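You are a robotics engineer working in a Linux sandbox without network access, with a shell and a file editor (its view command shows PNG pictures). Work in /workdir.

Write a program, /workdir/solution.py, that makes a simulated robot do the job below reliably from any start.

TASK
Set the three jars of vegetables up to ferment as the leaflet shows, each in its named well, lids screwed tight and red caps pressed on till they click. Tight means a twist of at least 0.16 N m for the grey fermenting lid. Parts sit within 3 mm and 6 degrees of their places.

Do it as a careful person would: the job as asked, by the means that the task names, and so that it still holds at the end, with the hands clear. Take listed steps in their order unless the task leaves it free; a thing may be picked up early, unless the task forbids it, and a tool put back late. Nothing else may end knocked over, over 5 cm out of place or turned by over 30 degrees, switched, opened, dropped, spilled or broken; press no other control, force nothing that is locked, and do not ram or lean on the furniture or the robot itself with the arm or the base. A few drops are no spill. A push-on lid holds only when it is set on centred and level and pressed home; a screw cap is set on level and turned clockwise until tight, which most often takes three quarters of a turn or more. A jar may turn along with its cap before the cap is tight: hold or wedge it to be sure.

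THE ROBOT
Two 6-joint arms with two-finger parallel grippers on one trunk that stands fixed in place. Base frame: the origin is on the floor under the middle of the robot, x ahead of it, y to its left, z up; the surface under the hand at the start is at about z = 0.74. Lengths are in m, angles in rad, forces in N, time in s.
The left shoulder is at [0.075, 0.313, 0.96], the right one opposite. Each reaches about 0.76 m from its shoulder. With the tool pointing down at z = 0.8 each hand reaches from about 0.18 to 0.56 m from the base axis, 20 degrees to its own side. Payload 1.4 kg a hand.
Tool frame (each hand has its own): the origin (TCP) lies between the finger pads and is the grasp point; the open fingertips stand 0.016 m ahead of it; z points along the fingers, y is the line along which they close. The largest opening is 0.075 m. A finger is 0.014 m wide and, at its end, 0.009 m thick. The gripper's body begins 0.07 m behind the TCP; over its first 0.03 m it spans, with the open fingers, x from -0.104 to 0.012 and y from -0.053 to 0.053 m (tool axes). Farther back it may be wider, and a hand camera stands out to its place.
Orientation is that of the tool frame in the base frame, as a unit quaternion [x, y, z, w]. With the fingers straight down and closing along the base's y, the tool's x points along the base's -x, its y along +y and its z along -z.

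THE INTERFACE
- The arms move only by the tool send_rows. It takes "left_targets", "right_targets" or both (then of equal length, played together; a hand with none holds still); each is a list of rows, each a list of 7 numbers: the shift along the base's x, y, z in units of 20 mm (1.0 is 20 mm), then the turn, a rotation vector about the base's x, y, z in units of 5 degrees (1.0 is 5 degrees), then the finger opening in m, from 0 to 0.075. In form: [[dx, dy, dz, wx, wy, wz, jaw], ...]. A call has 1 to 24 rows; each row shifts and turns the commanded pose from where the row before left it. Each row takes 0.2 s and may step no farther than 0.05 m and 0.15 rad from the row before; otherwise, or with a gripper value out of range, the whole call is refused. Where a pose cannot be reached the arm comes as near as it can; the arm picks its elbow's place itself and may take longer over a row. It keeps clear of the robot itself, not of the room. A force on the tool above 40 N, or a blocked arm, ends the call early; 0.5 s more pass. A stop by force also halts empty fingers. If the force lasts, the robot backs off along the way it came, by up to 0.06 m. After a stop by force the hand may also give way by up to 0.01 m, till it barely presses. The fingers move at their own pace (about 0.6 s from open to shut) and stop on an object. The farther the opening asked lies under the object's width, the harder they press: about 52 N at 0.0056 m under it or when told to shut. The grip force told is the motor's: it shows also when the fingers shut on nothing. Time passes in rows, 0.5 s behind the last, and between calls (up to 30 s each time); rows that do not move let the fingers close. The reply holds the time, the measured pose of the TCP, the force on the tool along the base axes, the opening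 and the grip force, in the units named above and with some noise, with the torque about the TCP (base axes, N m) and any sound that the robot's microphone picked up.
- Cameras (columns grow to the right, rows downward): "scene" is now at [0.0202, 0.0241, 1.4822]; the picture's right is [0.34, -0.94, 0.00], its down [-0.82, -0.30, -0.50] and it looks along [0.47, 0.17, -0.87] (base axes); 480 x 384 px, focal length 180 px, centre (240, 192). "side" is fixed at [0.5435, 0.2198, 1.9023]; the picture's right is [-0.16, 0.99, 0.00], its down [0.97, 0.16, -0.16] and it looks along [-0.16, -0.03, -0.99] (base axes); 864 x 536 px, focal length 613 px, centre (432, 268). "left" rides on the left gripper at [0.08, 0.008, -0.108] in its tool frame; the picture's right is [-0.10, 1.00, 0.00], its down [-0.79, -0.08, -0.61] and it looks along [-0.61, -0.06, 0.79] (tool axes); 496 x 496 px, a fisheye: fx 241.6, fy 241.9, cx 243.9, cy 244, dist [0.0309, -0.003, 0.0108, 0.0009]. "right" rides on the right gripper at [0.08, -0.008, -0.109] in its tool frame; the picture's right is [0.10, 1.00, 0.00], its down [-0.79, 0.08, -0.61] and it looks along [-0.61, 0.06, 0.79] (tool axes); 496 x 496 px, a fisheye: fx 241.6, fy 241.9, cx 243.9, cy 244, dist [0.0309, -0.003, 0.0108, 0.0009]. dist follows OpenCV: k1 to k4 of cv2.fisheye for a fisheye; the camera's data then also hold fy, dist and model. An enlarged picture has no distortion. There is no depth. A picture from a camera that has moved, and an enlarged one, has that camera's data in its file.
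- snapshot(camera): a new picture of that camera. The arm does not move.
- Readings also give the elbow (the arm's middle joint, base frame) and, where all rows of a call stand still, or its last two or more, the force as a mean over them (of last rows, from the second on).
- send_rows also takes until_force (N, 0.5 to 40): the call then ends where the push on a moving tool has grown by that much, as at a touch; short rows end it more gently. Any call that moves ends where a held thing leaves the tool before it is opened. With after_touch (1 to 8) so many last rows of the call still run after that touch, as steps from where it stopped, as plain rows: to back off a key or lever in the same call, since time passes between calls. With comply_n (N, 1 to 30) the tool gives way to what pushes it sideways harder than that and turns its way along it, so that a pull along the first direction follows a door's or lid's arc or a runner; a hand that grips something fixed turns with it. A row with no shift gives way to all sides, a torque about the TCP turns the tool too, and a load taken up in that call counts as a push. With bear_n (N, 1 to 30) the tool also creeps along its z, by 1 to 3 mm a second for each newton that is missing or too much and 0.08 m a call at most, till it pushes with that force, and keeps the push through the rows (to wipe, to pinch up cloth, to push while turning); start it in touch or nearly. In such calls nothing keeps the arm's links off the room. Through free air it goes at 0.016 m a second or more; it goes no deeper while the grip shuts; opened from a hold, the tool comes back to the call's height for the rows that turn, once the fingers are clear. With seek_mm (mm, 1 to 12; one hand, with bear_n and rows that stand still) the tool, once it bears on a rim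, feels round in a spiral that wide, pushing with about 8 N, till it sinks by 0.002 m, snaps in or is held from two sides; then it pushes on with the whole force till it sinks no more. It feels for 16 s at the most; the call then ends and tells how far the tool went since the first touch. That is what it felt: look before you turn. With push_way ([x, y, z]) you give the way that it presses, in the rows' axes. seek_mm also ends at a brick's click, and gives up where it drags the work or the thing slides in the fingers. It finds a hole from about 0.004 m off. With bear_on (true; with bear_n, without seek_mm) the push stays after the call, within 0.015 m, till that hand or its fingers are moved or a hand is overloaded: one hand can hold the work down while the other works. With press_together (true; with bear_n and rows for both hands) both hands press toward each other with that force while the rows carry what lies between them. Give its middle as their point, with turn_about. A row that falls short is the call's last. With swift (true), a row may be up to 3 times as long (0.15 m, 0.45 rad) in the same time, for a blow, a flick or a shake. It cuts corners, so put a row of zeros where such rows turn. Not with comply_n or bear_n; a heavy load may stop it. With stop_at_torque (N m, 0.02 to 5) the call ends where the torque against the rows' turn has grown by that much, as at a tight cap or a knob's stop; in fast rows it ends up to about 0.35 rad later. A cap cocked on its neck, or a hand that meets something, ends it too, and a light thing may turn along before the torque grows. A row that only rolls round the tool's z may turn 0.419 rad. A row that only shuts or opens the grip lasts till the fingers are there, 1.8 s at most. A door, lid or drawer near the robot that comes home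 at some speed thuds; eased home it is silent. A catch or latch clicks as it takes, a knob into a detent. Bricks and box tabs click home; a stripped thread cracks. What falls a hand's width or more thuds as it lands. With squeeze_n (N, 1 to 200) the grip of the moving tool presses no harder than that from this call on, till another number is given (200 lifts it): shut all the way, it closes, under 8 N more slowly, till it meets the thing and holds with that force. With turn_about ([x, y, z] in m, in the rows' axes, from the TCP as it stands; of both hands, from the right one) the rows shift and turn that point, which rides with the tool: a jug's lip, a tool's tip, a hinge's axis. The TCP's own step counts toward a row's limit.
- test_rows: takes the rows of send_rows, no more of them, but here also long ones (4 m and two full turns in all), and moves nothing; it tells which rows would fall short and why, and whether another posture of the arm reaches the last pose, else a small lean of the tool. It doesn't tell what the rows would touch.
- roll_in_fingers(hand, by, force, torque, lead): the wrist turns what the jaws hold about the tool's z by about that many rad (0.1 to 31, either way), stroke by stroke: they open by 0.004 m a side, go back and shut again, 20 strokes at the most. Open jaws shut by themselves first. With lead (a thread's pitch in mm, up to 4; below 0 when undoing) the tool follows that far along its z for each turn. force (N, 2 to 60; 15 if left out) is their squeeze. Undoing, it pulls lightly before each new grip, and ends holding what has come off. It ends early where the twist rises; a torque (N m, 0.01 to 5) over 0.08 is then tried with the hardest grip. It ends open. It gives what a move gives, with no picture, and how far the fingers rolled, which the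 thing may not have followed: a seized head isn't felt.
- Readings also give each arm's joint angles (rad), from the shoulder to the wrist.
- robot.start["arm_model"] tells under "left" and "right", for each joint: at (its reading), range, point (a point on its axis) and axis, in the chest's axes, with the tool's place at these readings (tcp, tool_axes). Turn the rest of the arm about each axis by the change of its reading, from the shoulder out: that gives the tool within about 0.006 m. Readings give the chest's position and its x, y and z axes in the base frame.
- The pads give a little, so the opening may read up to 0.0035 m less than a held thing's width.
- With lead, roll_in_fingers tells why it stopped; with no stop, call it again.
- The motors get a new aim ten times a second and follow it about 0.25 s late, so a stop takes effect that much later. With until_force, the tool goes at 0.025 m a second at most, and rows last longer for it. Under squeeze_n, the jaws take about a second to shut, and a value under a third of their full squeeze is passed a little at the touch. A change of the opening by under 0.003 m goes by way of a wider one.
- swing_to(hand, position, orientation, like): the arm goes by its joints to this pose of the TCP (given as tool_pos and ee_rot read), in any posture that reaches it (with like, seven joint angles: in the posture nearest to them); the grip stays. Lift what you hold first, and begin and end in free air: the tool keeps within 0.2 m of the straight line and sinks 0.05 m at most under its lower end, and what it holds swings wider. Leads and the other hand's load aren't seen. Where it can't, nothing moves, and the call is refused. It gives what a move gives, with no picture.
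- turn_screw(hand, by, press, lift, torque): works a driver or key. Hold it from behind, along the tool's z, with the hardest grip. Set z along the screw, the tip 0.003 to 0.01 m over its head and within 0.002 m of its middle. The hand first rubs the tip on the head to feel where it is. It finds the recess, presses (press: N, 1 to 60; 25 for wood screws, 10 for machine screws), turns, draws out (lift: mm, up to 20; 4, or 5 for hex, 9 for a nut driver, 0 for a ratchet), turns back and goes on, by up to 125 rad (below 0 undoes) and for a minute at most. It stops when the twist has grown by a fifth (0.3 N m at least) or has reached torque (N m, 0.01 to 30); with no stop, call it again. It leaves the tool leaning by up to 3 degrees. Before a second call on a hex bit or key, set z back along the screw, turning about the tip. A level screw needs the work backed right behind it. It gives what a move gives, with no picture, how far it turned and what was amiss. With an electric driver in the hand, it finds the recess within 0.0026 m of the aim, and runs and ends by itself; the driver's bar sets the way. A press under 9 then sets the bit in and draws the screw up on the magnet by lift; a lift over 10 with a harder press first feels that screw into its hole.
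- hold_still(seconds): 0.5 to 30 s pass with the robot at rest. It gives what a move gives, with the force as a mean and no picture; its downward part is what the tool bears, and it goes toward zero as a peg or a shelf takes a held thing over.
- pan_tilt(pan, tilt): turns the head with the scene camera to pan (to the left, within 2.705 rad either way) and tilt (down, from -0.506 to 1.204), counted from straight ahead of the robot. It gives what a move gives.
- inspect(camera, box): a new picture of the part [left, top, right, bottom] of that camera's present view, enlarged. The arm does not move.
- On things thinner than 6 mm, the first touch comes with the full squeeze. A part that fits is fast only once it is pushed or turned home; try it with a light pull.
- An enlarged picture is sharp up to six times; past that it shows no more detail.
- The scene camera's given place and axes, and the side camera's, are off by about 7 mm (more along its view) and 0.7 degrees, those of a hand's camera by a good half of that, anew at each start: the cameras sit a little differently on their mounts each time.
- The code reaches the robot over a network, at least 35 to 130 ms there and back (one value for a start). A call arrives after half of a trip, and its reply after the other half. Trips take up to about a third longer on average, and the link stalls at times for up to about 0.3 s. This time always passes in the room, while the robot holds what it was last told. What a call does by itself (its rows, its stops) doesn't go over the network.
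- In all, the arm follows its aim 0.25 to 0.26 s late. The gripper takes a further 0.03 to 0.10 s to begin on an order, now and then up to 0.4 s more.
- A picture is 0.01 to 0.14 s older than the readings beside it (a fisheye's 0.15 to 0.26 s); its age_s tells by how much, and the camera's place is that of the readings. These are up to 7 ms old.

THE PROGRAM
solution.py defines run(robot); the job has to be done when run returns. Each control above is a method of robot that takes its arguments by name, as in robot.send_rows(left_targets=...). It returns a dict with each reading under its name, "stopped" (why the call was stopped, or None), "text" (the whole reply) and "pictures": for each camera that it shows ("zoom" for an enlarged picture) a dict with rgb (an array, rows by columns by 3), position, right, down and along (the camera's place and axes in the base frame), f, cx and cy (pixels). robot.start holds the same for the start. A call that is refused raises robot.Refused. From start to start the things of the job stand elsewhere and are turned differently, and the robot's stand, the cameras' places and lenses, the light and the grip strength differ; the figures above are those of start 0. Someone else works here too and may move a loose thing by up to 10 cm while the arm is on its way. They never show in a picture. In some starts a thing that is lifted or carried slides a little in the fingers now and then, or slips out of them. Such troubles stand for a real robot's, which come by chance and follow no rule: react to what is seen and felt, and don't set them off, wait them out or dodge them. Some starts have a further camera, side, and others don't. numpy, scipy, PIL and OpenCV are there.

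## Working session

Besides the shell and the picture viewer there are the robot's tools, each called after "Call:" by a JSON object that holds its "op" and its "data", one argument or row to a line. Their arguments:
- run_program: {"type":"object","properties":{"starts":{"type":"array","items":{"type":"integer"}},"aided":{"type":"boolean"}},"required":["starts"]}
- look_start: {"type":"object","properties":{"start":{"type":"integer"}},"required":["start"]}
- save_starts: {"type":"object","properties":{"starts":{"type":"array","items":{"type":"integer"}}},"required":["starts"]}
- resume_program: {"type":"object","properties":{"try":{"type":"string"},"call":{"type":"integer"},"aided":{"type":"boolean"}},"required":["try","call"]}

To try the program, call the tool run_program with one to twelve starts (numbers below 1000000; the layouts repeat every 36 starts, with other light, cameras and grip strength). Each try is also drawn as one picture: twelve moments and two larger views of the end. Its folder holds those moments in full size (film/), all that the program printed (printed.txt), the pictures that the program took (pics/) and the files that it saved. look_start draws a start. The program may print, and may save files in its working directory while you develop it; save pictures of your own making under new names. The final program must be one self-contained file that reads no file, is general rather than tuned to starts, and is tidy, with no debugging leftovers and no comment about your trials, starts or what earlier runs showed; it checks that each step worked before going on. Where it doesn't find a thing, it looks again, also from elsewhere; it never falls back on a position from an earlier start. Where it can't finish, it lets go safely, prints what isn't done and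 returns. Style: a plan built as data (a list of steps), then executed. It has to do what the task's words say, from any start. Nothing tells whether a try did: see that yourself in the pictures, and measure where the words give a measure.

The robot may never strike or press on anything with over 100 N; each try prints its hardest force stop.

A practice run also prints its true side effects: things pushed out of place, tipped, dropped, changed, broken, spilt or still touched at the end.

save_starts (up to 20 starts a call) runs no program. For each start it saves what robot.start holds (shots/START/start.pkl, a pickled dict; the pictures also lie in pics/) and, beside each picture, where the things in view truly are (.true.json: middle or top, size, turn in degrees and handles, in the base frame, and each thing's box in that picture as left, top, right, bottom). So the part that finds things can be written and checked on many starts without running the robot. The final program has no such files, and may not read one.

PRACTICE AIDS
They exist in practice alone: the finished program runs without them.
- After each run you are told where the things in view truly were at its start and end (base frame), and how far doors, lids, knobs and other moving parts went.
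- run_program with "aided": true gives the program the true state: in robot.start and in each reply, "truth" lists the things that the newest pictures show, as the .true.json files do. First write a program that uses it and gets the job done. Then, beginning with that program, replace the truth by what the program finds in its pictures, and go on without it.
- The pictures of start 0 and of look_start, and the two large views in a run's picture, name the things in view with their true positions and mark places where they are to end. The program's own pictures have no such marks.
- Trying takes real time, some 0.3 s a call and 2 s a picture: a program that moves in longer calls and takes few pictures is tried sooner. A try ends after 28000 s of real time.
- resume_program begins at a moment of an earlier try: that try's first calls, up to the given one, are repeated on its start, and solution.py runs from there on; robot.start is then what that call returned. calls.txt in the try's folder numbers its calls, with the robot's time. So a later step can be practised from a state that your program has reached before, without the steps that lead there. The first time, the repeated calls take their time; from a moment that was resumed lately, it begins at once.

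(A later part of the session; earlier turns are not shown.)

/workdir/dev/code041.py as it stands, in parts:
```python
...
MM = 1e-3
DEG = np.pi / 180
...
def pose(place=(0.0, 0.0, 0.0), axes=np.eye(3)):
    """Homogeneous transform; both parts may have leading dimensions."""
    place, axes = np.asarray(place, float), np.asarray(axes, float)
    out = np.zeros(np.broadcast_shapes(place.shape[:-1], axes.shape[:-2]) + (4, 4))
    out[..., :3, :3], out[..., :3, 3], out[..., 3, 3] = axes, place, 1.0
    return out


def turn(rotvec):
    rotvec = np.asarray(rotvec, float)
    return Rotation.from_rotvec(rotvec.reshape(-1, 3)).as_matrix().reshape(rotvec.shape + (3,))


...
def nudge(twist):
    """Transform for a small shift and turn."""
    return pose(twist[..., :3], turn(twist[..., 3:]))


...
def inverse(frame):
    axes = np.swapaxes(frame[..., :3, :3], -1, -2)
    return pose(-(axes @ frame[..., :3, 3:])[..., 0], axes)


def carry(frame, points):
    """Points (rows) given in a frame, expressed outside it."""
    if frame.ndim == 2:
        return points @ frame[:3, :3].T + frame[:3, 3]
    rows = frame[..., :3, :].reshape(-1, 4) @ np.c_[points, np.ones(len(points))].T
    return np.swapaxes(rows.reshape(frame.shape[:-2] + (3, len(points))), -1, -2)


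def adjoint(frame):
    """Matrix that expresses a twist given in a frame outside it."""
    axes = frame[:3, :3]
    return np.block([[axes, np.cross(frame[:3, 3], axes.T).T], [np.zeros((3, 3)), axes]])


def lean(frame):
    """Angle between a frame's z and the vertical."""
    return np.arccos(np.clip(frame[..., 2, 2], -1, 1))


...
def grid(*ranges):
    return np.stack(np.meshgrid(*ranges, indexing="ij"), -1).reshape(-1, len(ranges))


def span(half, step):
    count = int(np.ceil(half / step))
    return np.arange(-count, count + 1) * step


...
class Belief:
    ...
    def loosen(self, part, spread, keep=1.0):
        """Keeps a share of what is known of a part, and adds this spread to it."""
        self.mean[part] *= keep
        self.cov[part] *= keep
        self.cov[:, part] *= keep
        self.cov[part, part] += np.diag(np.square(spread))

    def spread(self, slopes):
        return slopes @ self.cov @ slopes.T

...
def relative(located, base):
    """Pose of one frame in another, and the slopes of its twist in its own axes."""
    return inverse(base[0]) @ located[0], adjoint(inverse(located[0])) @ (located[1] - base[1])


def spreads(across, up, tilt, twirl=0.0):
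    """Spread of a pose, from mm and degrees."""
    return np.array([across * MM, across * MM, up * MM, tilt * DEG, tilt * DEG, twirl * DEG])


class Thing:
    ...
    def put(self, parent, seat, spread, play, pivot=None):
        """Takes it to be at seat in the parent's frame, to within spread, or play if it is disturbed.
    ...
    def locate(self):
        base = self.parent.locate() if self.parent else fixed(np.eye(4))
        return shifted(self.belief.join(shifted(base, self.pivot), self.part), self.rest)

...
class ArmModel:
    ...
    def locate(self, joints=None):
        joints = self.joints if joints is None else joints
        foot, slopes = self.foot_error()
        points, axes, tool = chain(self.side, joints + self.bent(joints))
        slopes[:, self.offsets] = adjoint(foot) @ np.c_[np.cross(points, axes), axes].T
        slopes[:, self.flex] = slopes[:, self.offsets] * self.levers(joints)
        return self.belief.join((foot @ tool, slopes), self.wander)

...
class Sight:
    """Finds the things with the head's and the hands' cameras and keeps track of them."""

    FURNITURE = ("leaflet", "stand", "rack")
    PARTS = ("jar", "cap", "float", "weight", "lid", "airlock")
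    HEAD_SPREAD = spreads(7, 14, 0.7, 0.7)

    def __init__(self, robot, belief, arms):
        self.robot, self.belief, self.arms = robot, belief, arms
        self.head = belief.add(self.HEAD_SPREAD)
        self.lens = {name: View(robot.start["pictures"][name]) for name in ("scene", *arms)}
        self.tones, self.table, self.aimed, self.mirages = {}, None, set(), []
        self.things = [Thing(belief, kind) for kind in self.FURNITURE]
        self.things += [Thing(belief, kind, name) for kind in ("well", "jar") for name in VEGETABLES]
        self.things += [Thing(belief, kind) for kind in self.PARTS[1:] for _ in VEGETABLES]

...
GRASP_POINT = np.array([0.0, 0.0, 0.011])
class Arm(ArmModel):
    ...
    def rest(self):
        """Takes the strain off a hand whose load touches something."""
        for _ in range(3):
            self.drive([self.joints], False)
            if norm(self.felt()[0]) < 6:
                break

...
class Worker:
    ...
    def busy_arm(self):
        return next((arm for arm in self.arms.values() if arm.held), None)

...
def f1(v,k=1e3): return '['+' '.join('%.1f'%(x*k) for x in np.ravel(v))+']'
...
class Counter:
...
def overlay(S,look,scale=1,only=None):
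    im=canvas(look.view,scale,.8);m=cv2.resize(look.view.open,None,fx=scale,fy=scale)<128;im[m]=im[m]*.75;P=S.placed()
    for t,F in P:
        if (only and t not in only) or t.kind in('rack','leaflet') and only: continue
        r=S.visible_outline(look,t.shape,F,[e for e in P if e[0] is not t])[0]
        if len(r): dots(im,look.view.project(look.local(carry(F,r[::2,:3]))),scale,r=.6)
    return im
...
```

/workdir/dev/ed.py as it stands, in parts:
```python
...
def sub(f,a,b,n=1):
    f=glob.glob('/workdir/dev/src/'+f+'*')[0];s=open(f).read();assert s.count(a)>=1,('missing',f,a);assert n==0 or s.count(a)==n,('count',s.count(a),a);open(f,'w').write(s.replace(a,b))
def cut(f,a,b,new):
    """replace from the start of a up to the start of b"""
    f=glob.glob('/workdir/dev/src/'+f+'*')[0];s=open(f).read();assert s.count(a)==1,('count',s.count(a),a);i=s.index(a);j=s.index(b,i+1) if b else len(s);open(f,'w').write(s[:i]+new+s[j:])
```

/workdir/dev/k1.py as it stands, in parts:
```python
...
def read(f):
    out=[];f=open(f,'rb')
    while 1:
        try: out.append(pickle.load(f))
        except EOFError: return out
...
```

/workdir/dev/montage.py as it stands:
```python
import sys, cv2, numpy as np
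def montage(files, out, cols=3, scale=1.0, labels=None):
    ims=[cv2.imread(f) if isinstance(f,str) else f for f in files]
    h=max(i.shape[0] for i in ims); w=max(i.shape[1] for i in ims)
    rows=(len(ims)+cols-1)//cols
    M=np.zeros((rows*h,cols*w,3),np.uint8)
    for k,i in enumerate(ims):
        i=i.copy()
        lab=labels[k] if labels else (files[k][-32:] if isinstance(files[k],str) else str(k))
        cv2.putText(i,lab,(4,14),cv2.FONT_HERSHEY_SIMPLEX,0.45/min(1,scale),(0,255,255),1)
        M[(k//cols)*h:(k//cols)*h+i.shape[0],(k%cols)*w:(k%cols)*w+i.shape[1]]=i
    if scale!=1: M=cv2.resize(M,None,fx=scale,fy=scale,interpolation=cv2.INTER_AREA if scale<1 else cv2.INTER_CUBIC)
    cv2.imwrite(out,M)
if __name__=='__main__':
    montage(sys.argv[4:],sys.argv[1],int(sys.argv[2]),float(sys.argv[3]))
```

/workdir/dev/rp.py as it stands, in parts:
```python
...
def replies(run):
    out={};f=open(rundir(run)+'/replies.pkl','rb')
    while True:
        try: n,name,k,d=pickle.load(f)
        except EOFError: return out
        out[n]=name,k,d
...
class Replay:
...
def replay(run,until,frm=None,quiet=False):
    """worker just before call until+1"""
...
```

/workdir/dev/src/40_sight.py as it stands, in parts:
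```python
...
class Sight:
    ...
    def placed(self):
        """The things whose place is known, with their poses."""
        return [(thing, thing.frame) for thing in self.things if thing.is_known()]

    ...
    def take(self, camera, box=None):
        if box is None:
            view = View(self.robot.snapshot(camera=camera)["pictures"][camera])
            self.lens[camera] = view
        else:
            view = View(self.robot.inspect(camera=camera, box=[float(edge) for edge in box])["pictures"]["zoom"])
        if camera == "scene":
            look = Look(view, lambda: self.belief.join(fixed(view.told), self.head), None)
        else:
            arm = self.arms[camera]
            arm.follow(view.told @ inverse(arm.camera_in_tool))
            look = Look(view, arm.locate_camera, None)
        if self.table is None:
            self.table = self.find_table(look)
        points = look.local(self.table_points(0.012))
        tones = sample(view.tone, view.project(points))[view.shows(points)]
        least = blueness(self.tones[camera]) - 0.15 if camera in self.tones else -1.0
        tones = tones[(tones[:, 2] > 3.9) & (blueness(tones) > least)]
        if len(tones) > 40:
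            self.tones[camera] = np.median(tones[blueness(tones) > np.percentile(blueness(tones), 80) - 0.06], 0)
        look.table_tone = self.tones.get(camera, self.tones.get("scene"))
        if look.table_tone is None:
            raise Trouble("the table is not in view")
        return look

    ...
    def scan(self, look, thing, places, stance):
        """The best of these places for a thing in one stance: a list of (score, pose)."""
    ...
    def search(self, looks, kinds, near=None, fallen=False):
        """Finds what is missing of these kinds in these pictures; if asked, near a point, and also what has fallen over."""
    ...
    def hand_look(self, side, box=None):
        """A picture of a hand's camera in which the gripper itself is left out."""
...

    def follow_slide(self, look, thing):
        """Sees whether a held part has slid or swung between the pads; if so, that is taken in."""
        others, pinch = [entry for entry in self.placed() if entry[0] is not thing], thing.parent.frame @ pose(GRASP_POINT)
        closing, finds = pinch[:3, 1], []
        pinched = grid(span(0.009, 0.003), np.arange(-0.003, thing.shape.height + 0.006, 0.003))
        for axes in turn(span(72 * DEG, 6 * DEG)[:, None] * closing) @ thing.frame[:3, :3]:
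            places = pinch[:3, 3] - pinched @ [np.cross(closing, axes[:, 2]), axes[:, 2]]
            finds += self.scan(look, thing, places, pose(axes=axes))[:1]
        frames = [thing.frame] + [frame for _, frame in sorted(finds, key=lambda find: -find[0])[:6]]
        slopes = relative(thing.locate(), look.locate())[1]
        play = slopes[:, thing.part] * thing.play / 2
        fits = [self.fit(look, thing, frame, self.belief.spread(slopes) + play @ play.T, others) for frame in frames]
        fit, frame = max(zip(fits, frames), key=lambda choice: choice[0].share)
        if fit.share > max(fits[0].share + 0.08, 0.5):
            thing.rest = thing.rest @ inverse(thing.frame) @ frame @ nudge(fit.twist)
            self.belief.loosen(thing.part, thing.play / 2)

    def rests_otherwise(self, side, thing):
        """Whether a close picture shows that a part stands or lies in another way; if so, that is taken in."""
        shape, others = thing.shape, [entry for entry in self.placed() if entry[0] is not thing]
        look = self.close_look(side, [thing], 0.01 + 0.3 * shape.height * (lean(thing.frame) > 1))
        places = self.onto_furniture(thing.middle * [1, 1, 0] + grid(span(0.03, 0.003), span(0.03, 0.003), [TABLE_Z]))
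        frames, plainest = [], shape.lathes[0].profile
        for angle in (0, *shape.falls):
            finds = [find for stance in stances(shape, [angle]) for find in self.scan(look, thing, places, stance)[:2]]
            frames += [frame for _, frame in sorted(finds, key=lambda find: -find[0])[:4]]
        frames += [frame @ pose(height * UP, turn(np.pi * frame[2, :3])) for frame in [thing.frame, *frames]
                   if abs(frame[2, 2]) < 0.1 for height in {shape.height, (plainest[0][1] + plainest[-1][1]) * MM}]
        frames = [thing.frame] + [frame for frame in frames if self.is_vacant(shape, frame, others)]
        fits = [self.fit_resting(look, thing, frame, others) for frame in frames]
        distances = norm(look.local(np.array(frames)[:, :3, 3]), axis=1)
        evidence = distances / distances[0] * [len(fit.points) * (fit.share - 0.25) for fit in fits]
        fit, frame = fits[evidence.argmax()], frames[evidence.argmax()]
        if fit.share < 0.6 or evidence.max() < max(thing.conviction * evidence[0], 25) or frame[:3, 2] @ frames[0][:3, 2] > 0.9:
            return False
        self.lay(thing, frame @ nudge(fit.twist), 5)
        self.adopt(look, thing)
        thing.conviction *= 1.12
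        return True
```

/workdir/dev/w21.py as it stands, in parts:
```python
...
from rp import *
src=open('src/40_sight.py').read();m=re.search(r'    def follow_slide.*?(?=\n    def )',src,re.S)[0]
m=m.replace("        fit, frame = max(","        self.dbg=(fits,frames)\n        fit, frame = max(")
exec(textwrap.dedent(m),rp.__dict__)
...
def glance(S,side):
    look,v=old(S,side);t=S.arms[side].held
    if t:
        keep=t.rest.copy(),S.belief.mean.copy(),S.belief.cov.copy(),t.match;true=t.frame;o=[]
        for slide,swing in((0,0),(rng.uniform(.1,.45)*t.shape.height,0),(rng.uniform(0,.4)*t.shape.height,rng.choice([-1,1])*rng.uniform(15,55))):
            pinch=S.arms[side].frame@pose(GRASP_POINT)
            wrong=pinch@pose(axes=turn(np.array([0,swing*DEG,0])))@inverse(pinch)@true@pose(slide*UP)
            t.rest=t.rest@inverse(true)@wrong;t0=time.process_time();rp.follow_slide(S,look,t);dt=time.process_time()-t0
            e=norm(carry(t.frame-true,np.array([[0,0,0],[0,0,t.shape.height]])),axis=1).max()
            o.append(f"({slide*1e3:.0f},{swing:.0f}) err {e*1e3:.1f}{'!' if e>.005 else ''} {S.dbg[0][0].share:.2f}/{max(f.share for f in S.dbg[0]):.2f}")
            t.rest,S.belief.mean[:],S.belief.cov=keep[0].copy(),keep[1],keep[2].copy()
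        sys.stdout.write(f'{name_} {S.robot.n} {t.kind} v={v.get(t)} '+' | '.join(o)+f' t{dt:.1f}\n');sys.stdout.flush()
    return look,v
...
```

View /workdir/dev/m.png

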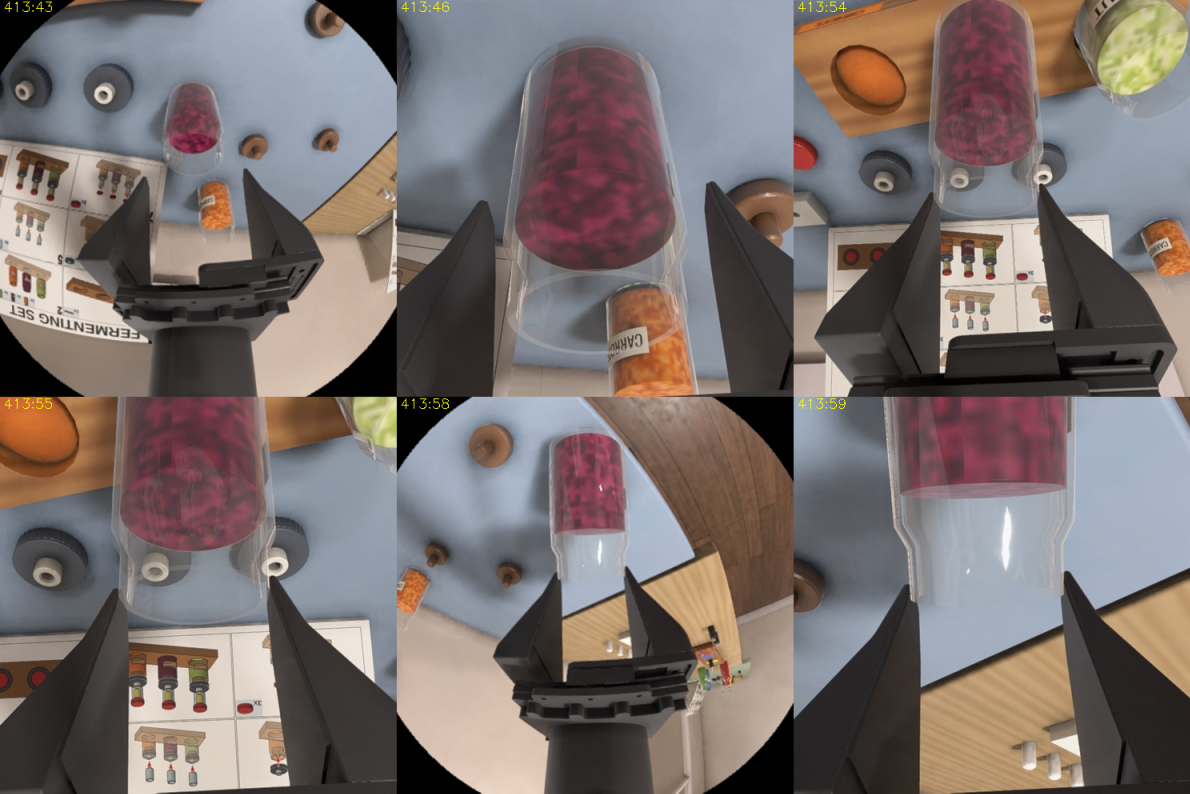

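```bash
cd /workdir/dev; cat > /tmp/e.py <<'E'
from ed import *
cut('40','    def follow_slide(self, look, thing):','    def rests_otherwise(','''    def follow_slide(self, look, thing):
        """Sees whether a held part has slid or swung between the pads; if so, that is taken in."""
        others, pinch = [entry for entry in self.placed() if entry[0] is not thing], thing.parent.frame @ pose(GRASP_POINT)
        closing, finds = pinch[:3, 1], []
        pinched = grid(span(0.018, 0.003), np.arange(-0.006, thing.shape.height + 0.015, 0.003))
        for axes in turn(span(84 * DEG, 6 * DEG)[:, None] * closing) @ thing.frame[:3, :3]:
            places = pinch[:3, 3] - pinched @ [np.cross(closing, axes[:, 2]), axes[:, 2]]
            finds += self.scan(look, thing, places, pose(axes=axes))[:1]
        frames = [thing.frame] + [frame for _, frame in sorted(finds, key=lambda find: -find[0])[:6]]
        slopes = relative(thing.locate(), look.locate())[1]
        play = slopes[:, thing.part] * thing.play / 2
        staying = self.fit(look, thing, thing.frame, self.belief.spread(slopes), others)
        fits = [self.fit(look, thing, frame, self.belief.spread(slopes) + play @ play.T, others) for frame in frames]
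        fit, frame = max(zip(fits, frames), key=lambda choice: choice[0].share)
        if fit.share > max(staying.share + 0.08, 0.5):
            thing.rest = thing.rest @ inverse(thing.frame) @ frame @ nudge(fit.twist)
            self.belief.loosen(thing.part, thing.play / 2)

''')
E
cat ed.py; PYTHONPATH=.:$PYTHONPATH python /tmp/e.py
cat > w22.py <<'E'
import sys,os,re,textwrap,pickle
os.environ['CODE']=sys.argv[1];name_=sys.argv[2];n=int(sys.argv[3])
import rp
from rp import *
src=open('src/40_sight.py').read();m=re.search(r'    def follow_slide.*?(?=\n    def )',src,re.S)[0]
m=m.replace("        fit, frame = max(","        self.dbg=(fits,frames,finds)\n        fit, frame = max(")
exec(textwrap.dedent(m),rp.__dict__)
rp.print=lambda *a:None
W=replay(name_,n-1,quiet=True);S=W.sight;S.robot=Counter(Replay(name_,n-1),n-1);rp.LOG=open(os.devnull,'w')
arm=W.busy_arm();t=arm.held;R=replies(name_);look=S.hand_look(arm.side,None if R[n][0]=='snapshot' else [0,0,1,1]);before=t.frame
t0=time.process_time();rp.follow_slide(S,look,t);fits,frames,finds=S.dbg
import builtins;P=builtins.print;P('t',time.process_time()-t0)
def d(fr):
    r=inverse(before)@fr;p=carry(inverse(fr),carry(arm.frame,GRASP_POINT));return f'lean {lean(r)/DEG:.0f} pinch{f1(p)}'
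for s,fr in sorted(finds,key=lambda f:-f[0])[:8]: P('%.2f'%s,d(fr))
for f,fr in zip(fits,frames): P('fit %.2f'%f.share,len(f.points),d(fr@nudge(f.twist)))
f,fr=max(zip(fits,frames),key=lambda c:c[0].share);t.rest=t.rest@inverse(t.frame)@fr@nudge(f.twist)
k=2 if R[n][0]=='snapshot' else 1;im=overlay(S,look,k,[t])
cv2.imwrite(f'm{n}.png',im[:600,200:800] if k==2 else im)
E
for n in 54 58; do python w22.py code041.py 041_start413 $n; done; python -c "
from montage import montage
montage(['m54.png','m58.png'],'m.png',2,1.2,['54','58'])"
```

```text
import glob
def sub(f,a,b,n=1):
    f=glob.glob('/workdir/dev/src/'+f+'*')[0];s=open(f).read();assert s.count(a)>=1,('missing',f,a);assert n==0 or s.count(a)==n,('count',s.count(a),a);open(f,'w').write(s.replace(a,b))
def cut(f,a,b,new):
    """replace from the start of a up to the start of b"""
    f=glob.glob('/workdir/dev/src/'+f+'*')[0];s=open(f).read();assert s.count(a)==1,('count',s.count(a),a);i=s.index(a);j=s.index(b,i+1) if b else len(s);open(f,'w').write(s[:i]+new+s[j:])
t 1.7054880139999997
1.00 lean 36 pinch[-5.7 -2.0 96.0]
0.96 lean 42 pinch[-5.7 -2.0 96.0]
0.81 lean 30 pinch[-5.7 -2.0 96.0]
0.79 lean 18 pinch[5.7 2.0 102.0]
0.74 lean 48 pinch[-5.7 -2.0 93.0]
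0.73 lean 24 pinch[2.8 1.0 102.0]
0.68 lean 12 pinch[11.3 4.0 102.0]
0.63 lean 6 pinch[14.2 5.0 99.0]
fit 0.32 443 lean 3 pinch[6.8 1.9 72.9]
fit 0.59 547 lean 38 pinch[-7.8 -1.5 95.9]
fit 0.57 542 lean 38 pinch[-5.2 -0.9 95.9]
fit 0.47 550 lean 37 pinch[-10.1 -4.2 96.9]
fit 0.47 494 lean 21 pinch[1.9 1.6 103.6]
fit 0.55 545 lean 38 pinch[-4.6 -0.7 95.9]
fit 0.44 495 lean 22 pinch[0.1 -1.0 104.1]
t 0.8688645449999999
0.47 lean 60 pinch[-11.3 -4.0 105.0]
0.46 lean 84 pinch[-17.0 -6.0 117.0]
0.45 lean 66 pinch[-17.0 -6.0 105.0]
0.41 lean 72 pinch[-17.0 -6.0 105.0]
0.40 lean 78 pinch[-17.0 -6.0 111.0]
0.39 lean 54 pinch[-5.7 -2.0 105.0]
0.31 lean 48 pinch[2.8 1.0 105.0]
0.30 lean 42 pinch[5.7 2.0 108.0]
fit 0.29 149 lean 11 pinch[-8.4 -2.7 59.8]
fit 0.33 414 lean 50 pinch[-3.6 -0.1 105.8]
fit 0.28 540 lean 88 pinch[-21.0 -8.7 113.3]
fit 0.32 399 lean 61 pinch[-16.6 -4.3 105.3]
fit 0.24 404 lean 63 pinch[-16.3 -4.9 105.8]
fit 0.24 512 lean 90 pinch[-31.4 -11.3 106.4]
fit 0.35 412 lean 50 pinch[-2.9 0.0 105.9]
```

View /workdir/dev/m.png

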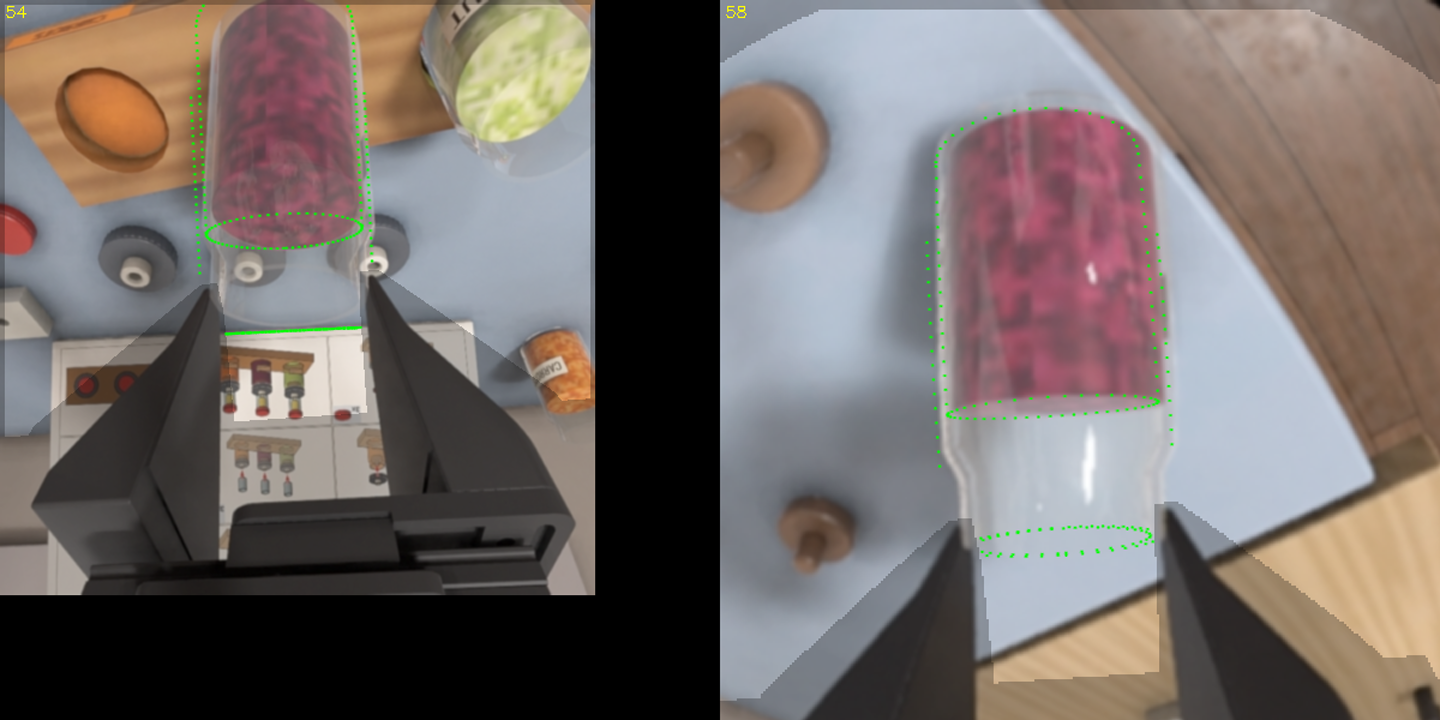

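```bash
cd /workdir/dev; sed -n 1,96p src/30_belief.py
```

```text
# ---------------------------------------------------------------------------- what is known

class Belief:
    """One Gaussian over all small unknowns: errors of arms and cameras, places of things."""

    SIZE = 320

    def __init__(self):
        self.mean, self.cov, self.used = np.zeros(self.SIZE), np.zeros((self.SIZE, self.SIZE)), 0

    def add(self, spread):
        part = slice(self.used, self.used + len(spread))
        self.used = part.stop
        self.loosen(part, spread, keep=0.0)
        return part

    def loosen(self, part, spread, keep=1.0):
        """Keeps a share of what is known of a part, and adds this spread to it."""
        self.mean[part] *= keep
        self.cov[part] *= keep
        self.cov[:, part] *= keep
        self.cov[part, part] += np.diag(np.square(spread))

    def spread(self, slopes):
        return slopes @ self.cov @ slopes.T

    def absorb(self, slopes, information, pull):
        """Takes in a measurement of slopes @ error, given as an information matrix and vector."""
        shared = self.cov @ slopes.T
        gain = shared @ np.linalg.inv(np.eye(len(pull)) + information @ slopes @ shared)
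        self.mean += gain @ pull
        self.cov -= gain @ information @ shared.T
        self.cov = (self.cov + self.cov.T) / 2

    def join(self, located, part):
        """Appends a part's small shift and turn to a (pose, slopes) pair."""
        frame, slopes = located[0] @ nudge(self.mean[part]), located[1].copy()
        slopes[:, part] += adjoint(frame)
        return frame, slopes


def fixed(frame):
    return frame, np.zeros((6, Belief.SIZE))


def shifted(located, frame):
    return located[0] @ frame, located[1]


def relative(located, base):
    """Pose of one frame in another, and the slopes of its twist in its own axes."""
    return inverse(base[0]) @ located[0], adjoint(inverse(located[0])) @ (located[1] - base[1])


def spreads(across, up, tilt, twirl=0.0):
    """Spread of a pose, from mm and degrees."""
    return np.array([across * MM, across * MM, up * MM, tilt * DEG, tilt * DEG, twirl * DEG])


class Thing:
    """Something on the table, on another thing or in a hand."""

    def __init__(self, belief, kind, colour=None):
        self.belief, self.kind, self.colour, self.shape = belief, kind, colour or kind, SHAPES[kind]
        self.part = belief.add(np.zeros(6))
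        self.parent, self.pivot, self.rest = None, np.eye(4), np.eye(4)
        self.known, self.home, self.play = False, False, np.zeros(6)
        self.last_seen, self.match, self.strayed = np.zeros(3), 1.0, False
        self.conviction = 1.04    # how much better another stance must fit before it is believed

    def put(self, parent, seat, spread, play, pivot=None):
        """Takes it to be at seat in the parent's frame, to within spread, or play if it is disturbed.

        Both are about pivot, in that frame's axes.
        """
        self.parent, self.known, self.home, self.play = parent, True, False, play
        self.pivot = pose(seat[:3, 3] if pivot is None else pivot)
        self.rest = inverse(self.pivot) @ seat
        self.belief.loosen(self.part, spread, keep=0.0)

    def locate(self):
        base = self.parent.locate() if self.parent else fixed(np.eye(4))
        return shifted(self.belief.join(shifted(base, self.pivot), self.part), self.rest)

    @property
    def frame(self):
        return self.locate()[0]

    @property
    def middle(self):
        return (self.frame @ [0, 0, self.shape.height / 2, 1])[:3]

    def is_known(self):
        return self.known and (not isinstance(self.parent, Thing) or self.parent.is_known())

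    def in_hand(self):
```

```bash
cd /workdir/dev; cat > /tmp/e.py <<'E'
from ed import *
cut('40','    def follow_slide(self, look, thing):','    def rests_otherwise(','''    def follow_slide(self, look, thing):
        """Sees whether a held part has slid or swung between the pads; if so, that is taken in."""
        arm, shape, others = thing.parent, thing.shape, [entry for entry in self.placed() if entry[0] is not thing]
        plain = copy.copy(thing)
        plain.shape = replace(shape, lathes=tuple(lathe for lathe in shape.lathes if lathe.solid or not shape.dye))
        pinch, closing, finds = carry(arm.frame, GRASP_POINT), arm.frame[:3, 1], []
        pinched = grid(span(0.015, 0.003), np.arange(-0.006, shape.height + 0.009, 0.003))
        for axes in turn(span(78 * DEG, 6 * DEG)[:, None] * closing) @ thing.frame[:3, :3]:
            finds += self.scan(look, plain, pinch - pinched @ [np.cross(closing, axes[:, 2]), axes[:, 2]], pose(axes=axes))[:1]
        frames = [thing.frame] + [frame for _, frame in sorted(finds, key=lambda find: -find[0])[:8]]
        slopes = relative(thing.locate(), look.locate())[1]
        staying = self.fit(look, plain, thing.frame, self.belief.spread(slopes), others)
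        for _ in range(2):
            plays = [adjoint(inverse(frame) @ arm.frame @ pose(GRASP_POINT)) * self.SLIDE_SPREAD for frame in frames]
            fits = [self.fit(look, plain, frame, play @ play.T, others) for frame, play in zip(frames, plays)]
            frames = [frame @ nudge(fit.twist) for frame, fit in zip(frames, fits)]
        fit, frame = max(zip(fits, frames), key=lambda choice: choice[0].share)
        if fit.share > max(staying.share + 0.08, 0.5):
            thing.put(arm, inverse(arm.frame) @ frame, self.SLIDE_SPREAD / 2, thing.play, GRASP_POINT)

''')
sub('40','''    HEAD_SPREAD = spreads(7, 14, 0.7, 0.7)
''','''    HEAD_SPREAD = spreads(7, 14, 0.7, 0.7)
    SLIDE_SPREAD = np.r_[np.array([2.5, 1.0, 2.5]) * MM, np.array([2.0, 4.0, 2.0]) * DEG]
''')
for w in('w21.py','w22.py'):
    s=open(w).read()
    s=s.replace("exec(textwrap.dedent(m),rp.__dict__)","exec(textwrap.dedent(m),rp.__dict__);exec('Sight.'+re.search('SLIDE_SPREAD = .*',src)[0],rp.__dict__)")
    s=s.replace("fr@nudge(f.twist)","fr").replace("self.dbg=(fits,frames)","self.dbg=([staying]+fits,frames)")
    s=s.replace("keep=t.rest.copy(),","kp=t.pivot.copy();keep=t.rest.copy(),").replace("            t.rest,S.belief.mean[:]","            t.pivot=kp.copy();t.rest,S.belief.mean[:]")
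    open(w,'w').write(s)
E
PYTHONPATH=.:$PYTHONPATH python /tmp/e.py
for n in 54 58; do python w22.py code041.py 041_start413 $n; done; python -c "
from montage import montage
montage(['m54.png','m58.png'],'m.png',2,1.,['54','58'])"; (python w21.py code041.py 041_start403 > /tmp/a.txt &  python w21.py code041.py 041_start404 > /tmp/b.txt; wait; cat /tmp/a.txt /tmp/b.txt)
```

```text
t 2.667897343
0.87 lean 18 pinch[2.8 1.0 105.0]
0.83 lean 12 pinch[8.5 3.0 105.0]
0.78 lean 24 pinch[-5.7 -2.0 108.0]
0.77 lean 6 pinch[14.2 5.0 105.0]
0.76 lean 0 pinch[14.2 5.0 111.0]
0.69 lean 30 pinch[-14.2 -5.0 105.0]
0.63 lean 36 pinch[-11.3 -4.0 108.0]
0.58 lean 6 pinch[14.2 5.0 111.0]
fit 0.45 260 lean 7 pinch[8.7 1.5 71.7]
fit 0.75 245 lean 19 pinch[0.6 -0.1 106.5]
fit 0.72 248 lean 16 pinch[5.2 2.0 105.5]
fit 0.69 246 lean 21 pinch[-3.0 -0.3 106.9]
fit 0.57 250 lean 9 pinch[15.8 5.5 102.5]
fit 0.44 240 lean 1 pinch[14.4 4.4 109.9]
fit 0.57 247 lean 26 pinch[-11.7 -1.5 106.8]
fit 0.53 229 lean 26 pinch[-9.4 -1.5 112.4]
fit 0.47 240 lean 4 pinch[16.9 5.7 110.1]
t 1.609831983
0.83 lean 60 pinch[-14.2 -5.0 105.0]
0.82 lean 66 pinch[-14.2 -5.0 108.0]
0.74 lean 54 pinch[-11.3 -4.0 108.0]
0.70 lean 72 pinch[-14.2 -5.0 108.0]
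0.63 lean 42 pinch[0.0 -0.0 111.0]
0.62 lean 48 pinch[-2.8 -1.0 108.0]
0.60 lean 36 pinch[8.5 3.0 111.0]
0.58 lean 78 pinch[-14.2 -5.0 111.0]
fit 0.39 142 lean 12 pinch[2.1 2.5 59.9]
fit 0.86 212 lean 50 pinch[-4.7 -1.3 106.4]
fit 0.85 212 lean 51 pinch[-4.9 -1.4 106.4]
fit 0.69 212 lean 52 pinch[-8.0 -2.6 107.1]
fit 0.79 166 lean 59 pinch[-13.4 -5.3 105.0]
fit 0.54 202 lean 43 pinch[2.2 0.3 109.3]
fit 0.89 212 lean 50 pinch[-4.1 -1.0 106.2]
fit 0.55 206 lean 43 pinch[5.3 3.5 108.3]
fit 0.79 166 lean 59 pinch[-13.3 -5.3 105.0]
041_start403 29 jar v=True (0,0) err 0.0 0.73/0.77 | (29,0) err 36.2! 0.62/0.78 | (40,-53) err 14.2! 0.11/0.78 t1.3
041_start403 56 jar v=True (0,0) err 0.0 0.62/0.67 | (22,0) err 32.0! 0.41/0.66 | (18,-48) err 35.5! 0.31/0.58 t1.1
041_start403 82 jar v=True (0,0) err 0.0 0.87/0.89 | (26,0) err 10.3! 0.51/0.75 | (23,-45) err 0.9 0.28/0.87 t1.4
041_start403 106 weight v=True (0,0) err 0.0 0.91/0.91 | (8,0) err 0.7 0.51/0.89 | (4,-47) err 17.0! 0.23/0.78 t1.0
041_start403 131 weight v=True (0,0) err 0.0 0.96/0.96 | (6,0) err 2.6 0.34/0.96 | (5,31) err 38.5! 0.41/0.80 t1.1
041_start403 157 weight v=True (0,0) err 0.0 0.91/0.94 | (5,0) err 1.2 0.29/0.94 | (3,-45) err 1.1 0.26/0.95 t1.0
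041_start403 186 lid v=True (0,0) err 0.0 0.83/0.84 | (6,0) err 1.7 0.16/0.84 | (5,-53) err 1.7 0.10/0.83 t1.4
041_start403 235 lid v=True (0,0) err 0.0 0.77/0.77 | (10,0) err 0.2 0.32/0.77 | (6,26) err 0.2 0.21/0.77 t0.9
041_start403 283 lid v=True (0,0) err 0.0 0.88/0.89 | (4,0) err 0.6 0.21/0.89 | (11,-20) err 0.9 0.14/0.89 t1.1
041_start403 332 airlock v=True (0,0) err 0.0 0.69/0.76 | (22,0) err 1.5 0.28/0.76 | (21,40) err 1.5 0.28/0.77 t1.5
041_start403 364 airlock v=True (0,0) err 0.0 0.56/0.62 | (29,0) err 7.9! 0.13/0.59 | (1,33) err 3.9 0.31/0.61 t1.9
041_start403 391 airlock v=True (0,0) err 0.0 0.56/0.56 | (8,0) err 2.4 0.22/0.55 | (17,49) err 2.5 0.18/0.53 t1.6
041_start403 417 float v=True (0,0) err 0.0 0.93/0.93 | (9,0) err 3.6 0.28/0.93 | (3,-35) err 3.5 0.22/0.95 t0.7
041_start403 471 float v=True (0,0) err 0.0 0.83/0.89 | (8,0) err 12.4! 0.15/0.87 | (9,21) err 12.8! 0.14/0.88 t0.6
041_start403 502 float v=True (0,0) err 0.0 0.97/0.99 | (12,0) err 2.6 0.35/0.99 | (8,23) err 4.6 0.13/0.99 t0.9
041_start403 543 cap v=True (0,0) err 0.0 0.80/0.81 | (5,0) err 0.4 0.10/0.80 | (1,18) err 12.7! 0.23/0.80 t1.1
041_start403 568 cap v=True (0,0) err 0.0 0.80/0.83 | (5,0) err 11.5! 0.22/0.83 | (4,34) err 13.1! 0.20/0.82 t1.1
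041_start403 592 cap v=True (0,0) err 0.0 0.96/0.96 | (2,0) err 1.5 0.23/0.96 | (0,41) err 3.8 0.50/0.96 t1.0
041_start403 617 cap v=True (0,0) err 0.0 0.99/0.99 | (4,0) err 1.6 0.01/0.99 | (4,24) err 1.0 0.47/0.99 t0.9
041_start404 31 jar v=True (0,0) err 0.0 0.78/0.79 | (29,0) err 6.5! 0.48/0.76 | (40,-53) err 6.5! 0.18/0.76 t1.7
041_start404 58 jar v=True (0,0) err 0.0 0.61/0.69 | (22,0) err 30.1! 0.37/0.70 | (18,-48) err 27.1! 0.55/0.69 t1.4
041_start404 81 jar v=True (0,0) err 0.0 0.68/0.76 | (26,0) err 39.7! 0.66/0.76 | (23,-45) err 18.7! 0.24/0.74 t1.1
041_start404 103 weight v=True (0,0) err 0.0 0.90/0.95 | (8,0) err 2.5 0.57/0.95 | (4,-47) err 2.0 0.07/0.95 t1.2
041_start404 129 weight v=True (0,0) err 0.0 0.77/0.77 | (6,0) err 4.3 0.27/0.77 | (5,31) err 34.9! 0.23/0.81 t1.0
041_start404 150 weight v=True (0,0) err 0.0 0.97/0.97 | (5,0) err 0.7 0.34/0.96 | (3,-45) err 0.7 0.18/0.96 t0.8
041_start404 176 lid v=True (0,0) err 0.0 0.90/0.91 | (6,0) err 0.7 0.22/0.90 | (5,-53) err 0.7 0.29/0.91 t1.3
041_start404 228 lid v=True (0,0) err 0.0 0.90/0.91 | (10,0) err 0.2 0.45/0.91 | (6,26) err 0.2 0.26/0.90 t1.1
041_start404 283 lid v=True (0,0) err 0.0 0.80/0.80 | (4,0) err 0.0 0.17/0.80 | (11,-20) err 0.5 0.13/0.80 t1.0
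041_start404 306 lid v=True (0,0) err 0.0 0.93/0.94 | (9,0) err 0.2 0.17/0.94 | (9,40) err 0.2 0.11/0.94 t1.4
041_start404 355 airlock v=True (0,0) err 0.0 0.67/0.67 | (29,0) err 0.1 0.14/0.66 | (1,33) err 0.2 0.22/0.67 t1.6
041_start404 381 airlock v=True (0,0) err 0.0 0.68/0.70 | (8,0) err 2.7 0.30/0.70 | (17,49) err 4.5 0.23/0.68 t1.7
041_start404 405 airlock v=True (0,0) err 0.0 0.64/0.65 | (21,0) err 5.1! 0.26/0.51 | (7,-35) err 30.6! 0.22/0.48 t1.4
041_start404 426 airlock v=True (0,0) err 0.0 0.67/0.67 | (19,0) err 0.4 0.31/0.67 | (20,21) err 0.4 0.30/0.67 t1.6
041_start404 448 float v=True (0,0) err 0.0 1.00/1.00 | (12,0) err 5.2! 0.25/1.00 | (8,23) err 1.8 0.29/1.00 t0.7
041_start404 470 float v=True (0,0) err 0.0 0.97/0.97 | (11,0) err 3.8 0.37/0.97 | (2,18) err 2.8 0.47/0.97 t1.0
041_start404 496 float v=True (0,0) err 0.0 0.99/0.99 | (12,0) err 9.5! 0.12/0.99 | (10,34) err 10.8! 0.27/0.99 t0.9
041_start404 517 float v=True (0,0) err 0.0 0.90/0.90 | (6,0) err 1.1 0.34/0.92 | (0,41) err 9.5! 0.19/0.90 t1.0
041_start404 536 cap v=True (0,0) err 0.0 0.98/0.98 | (4,0) err 1.6 0.07/0.98 | (4,24) err 1.8 0.46/0.98 t1.1
041_start404 559 cap v=True (0,0) err 0.0 0.93/0.96 | (4,0) err 0.4 0.08/0.96 | (4,-54) err 0.4 0.05/0.96 t1.0
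041_start404 581 cap v=True (0,0) err 0.0 0.96/0.96 | (2,0) err 1.8 0.93/0.96 | (2,-32) err 1.0 0.05/0.96 t1.0
```

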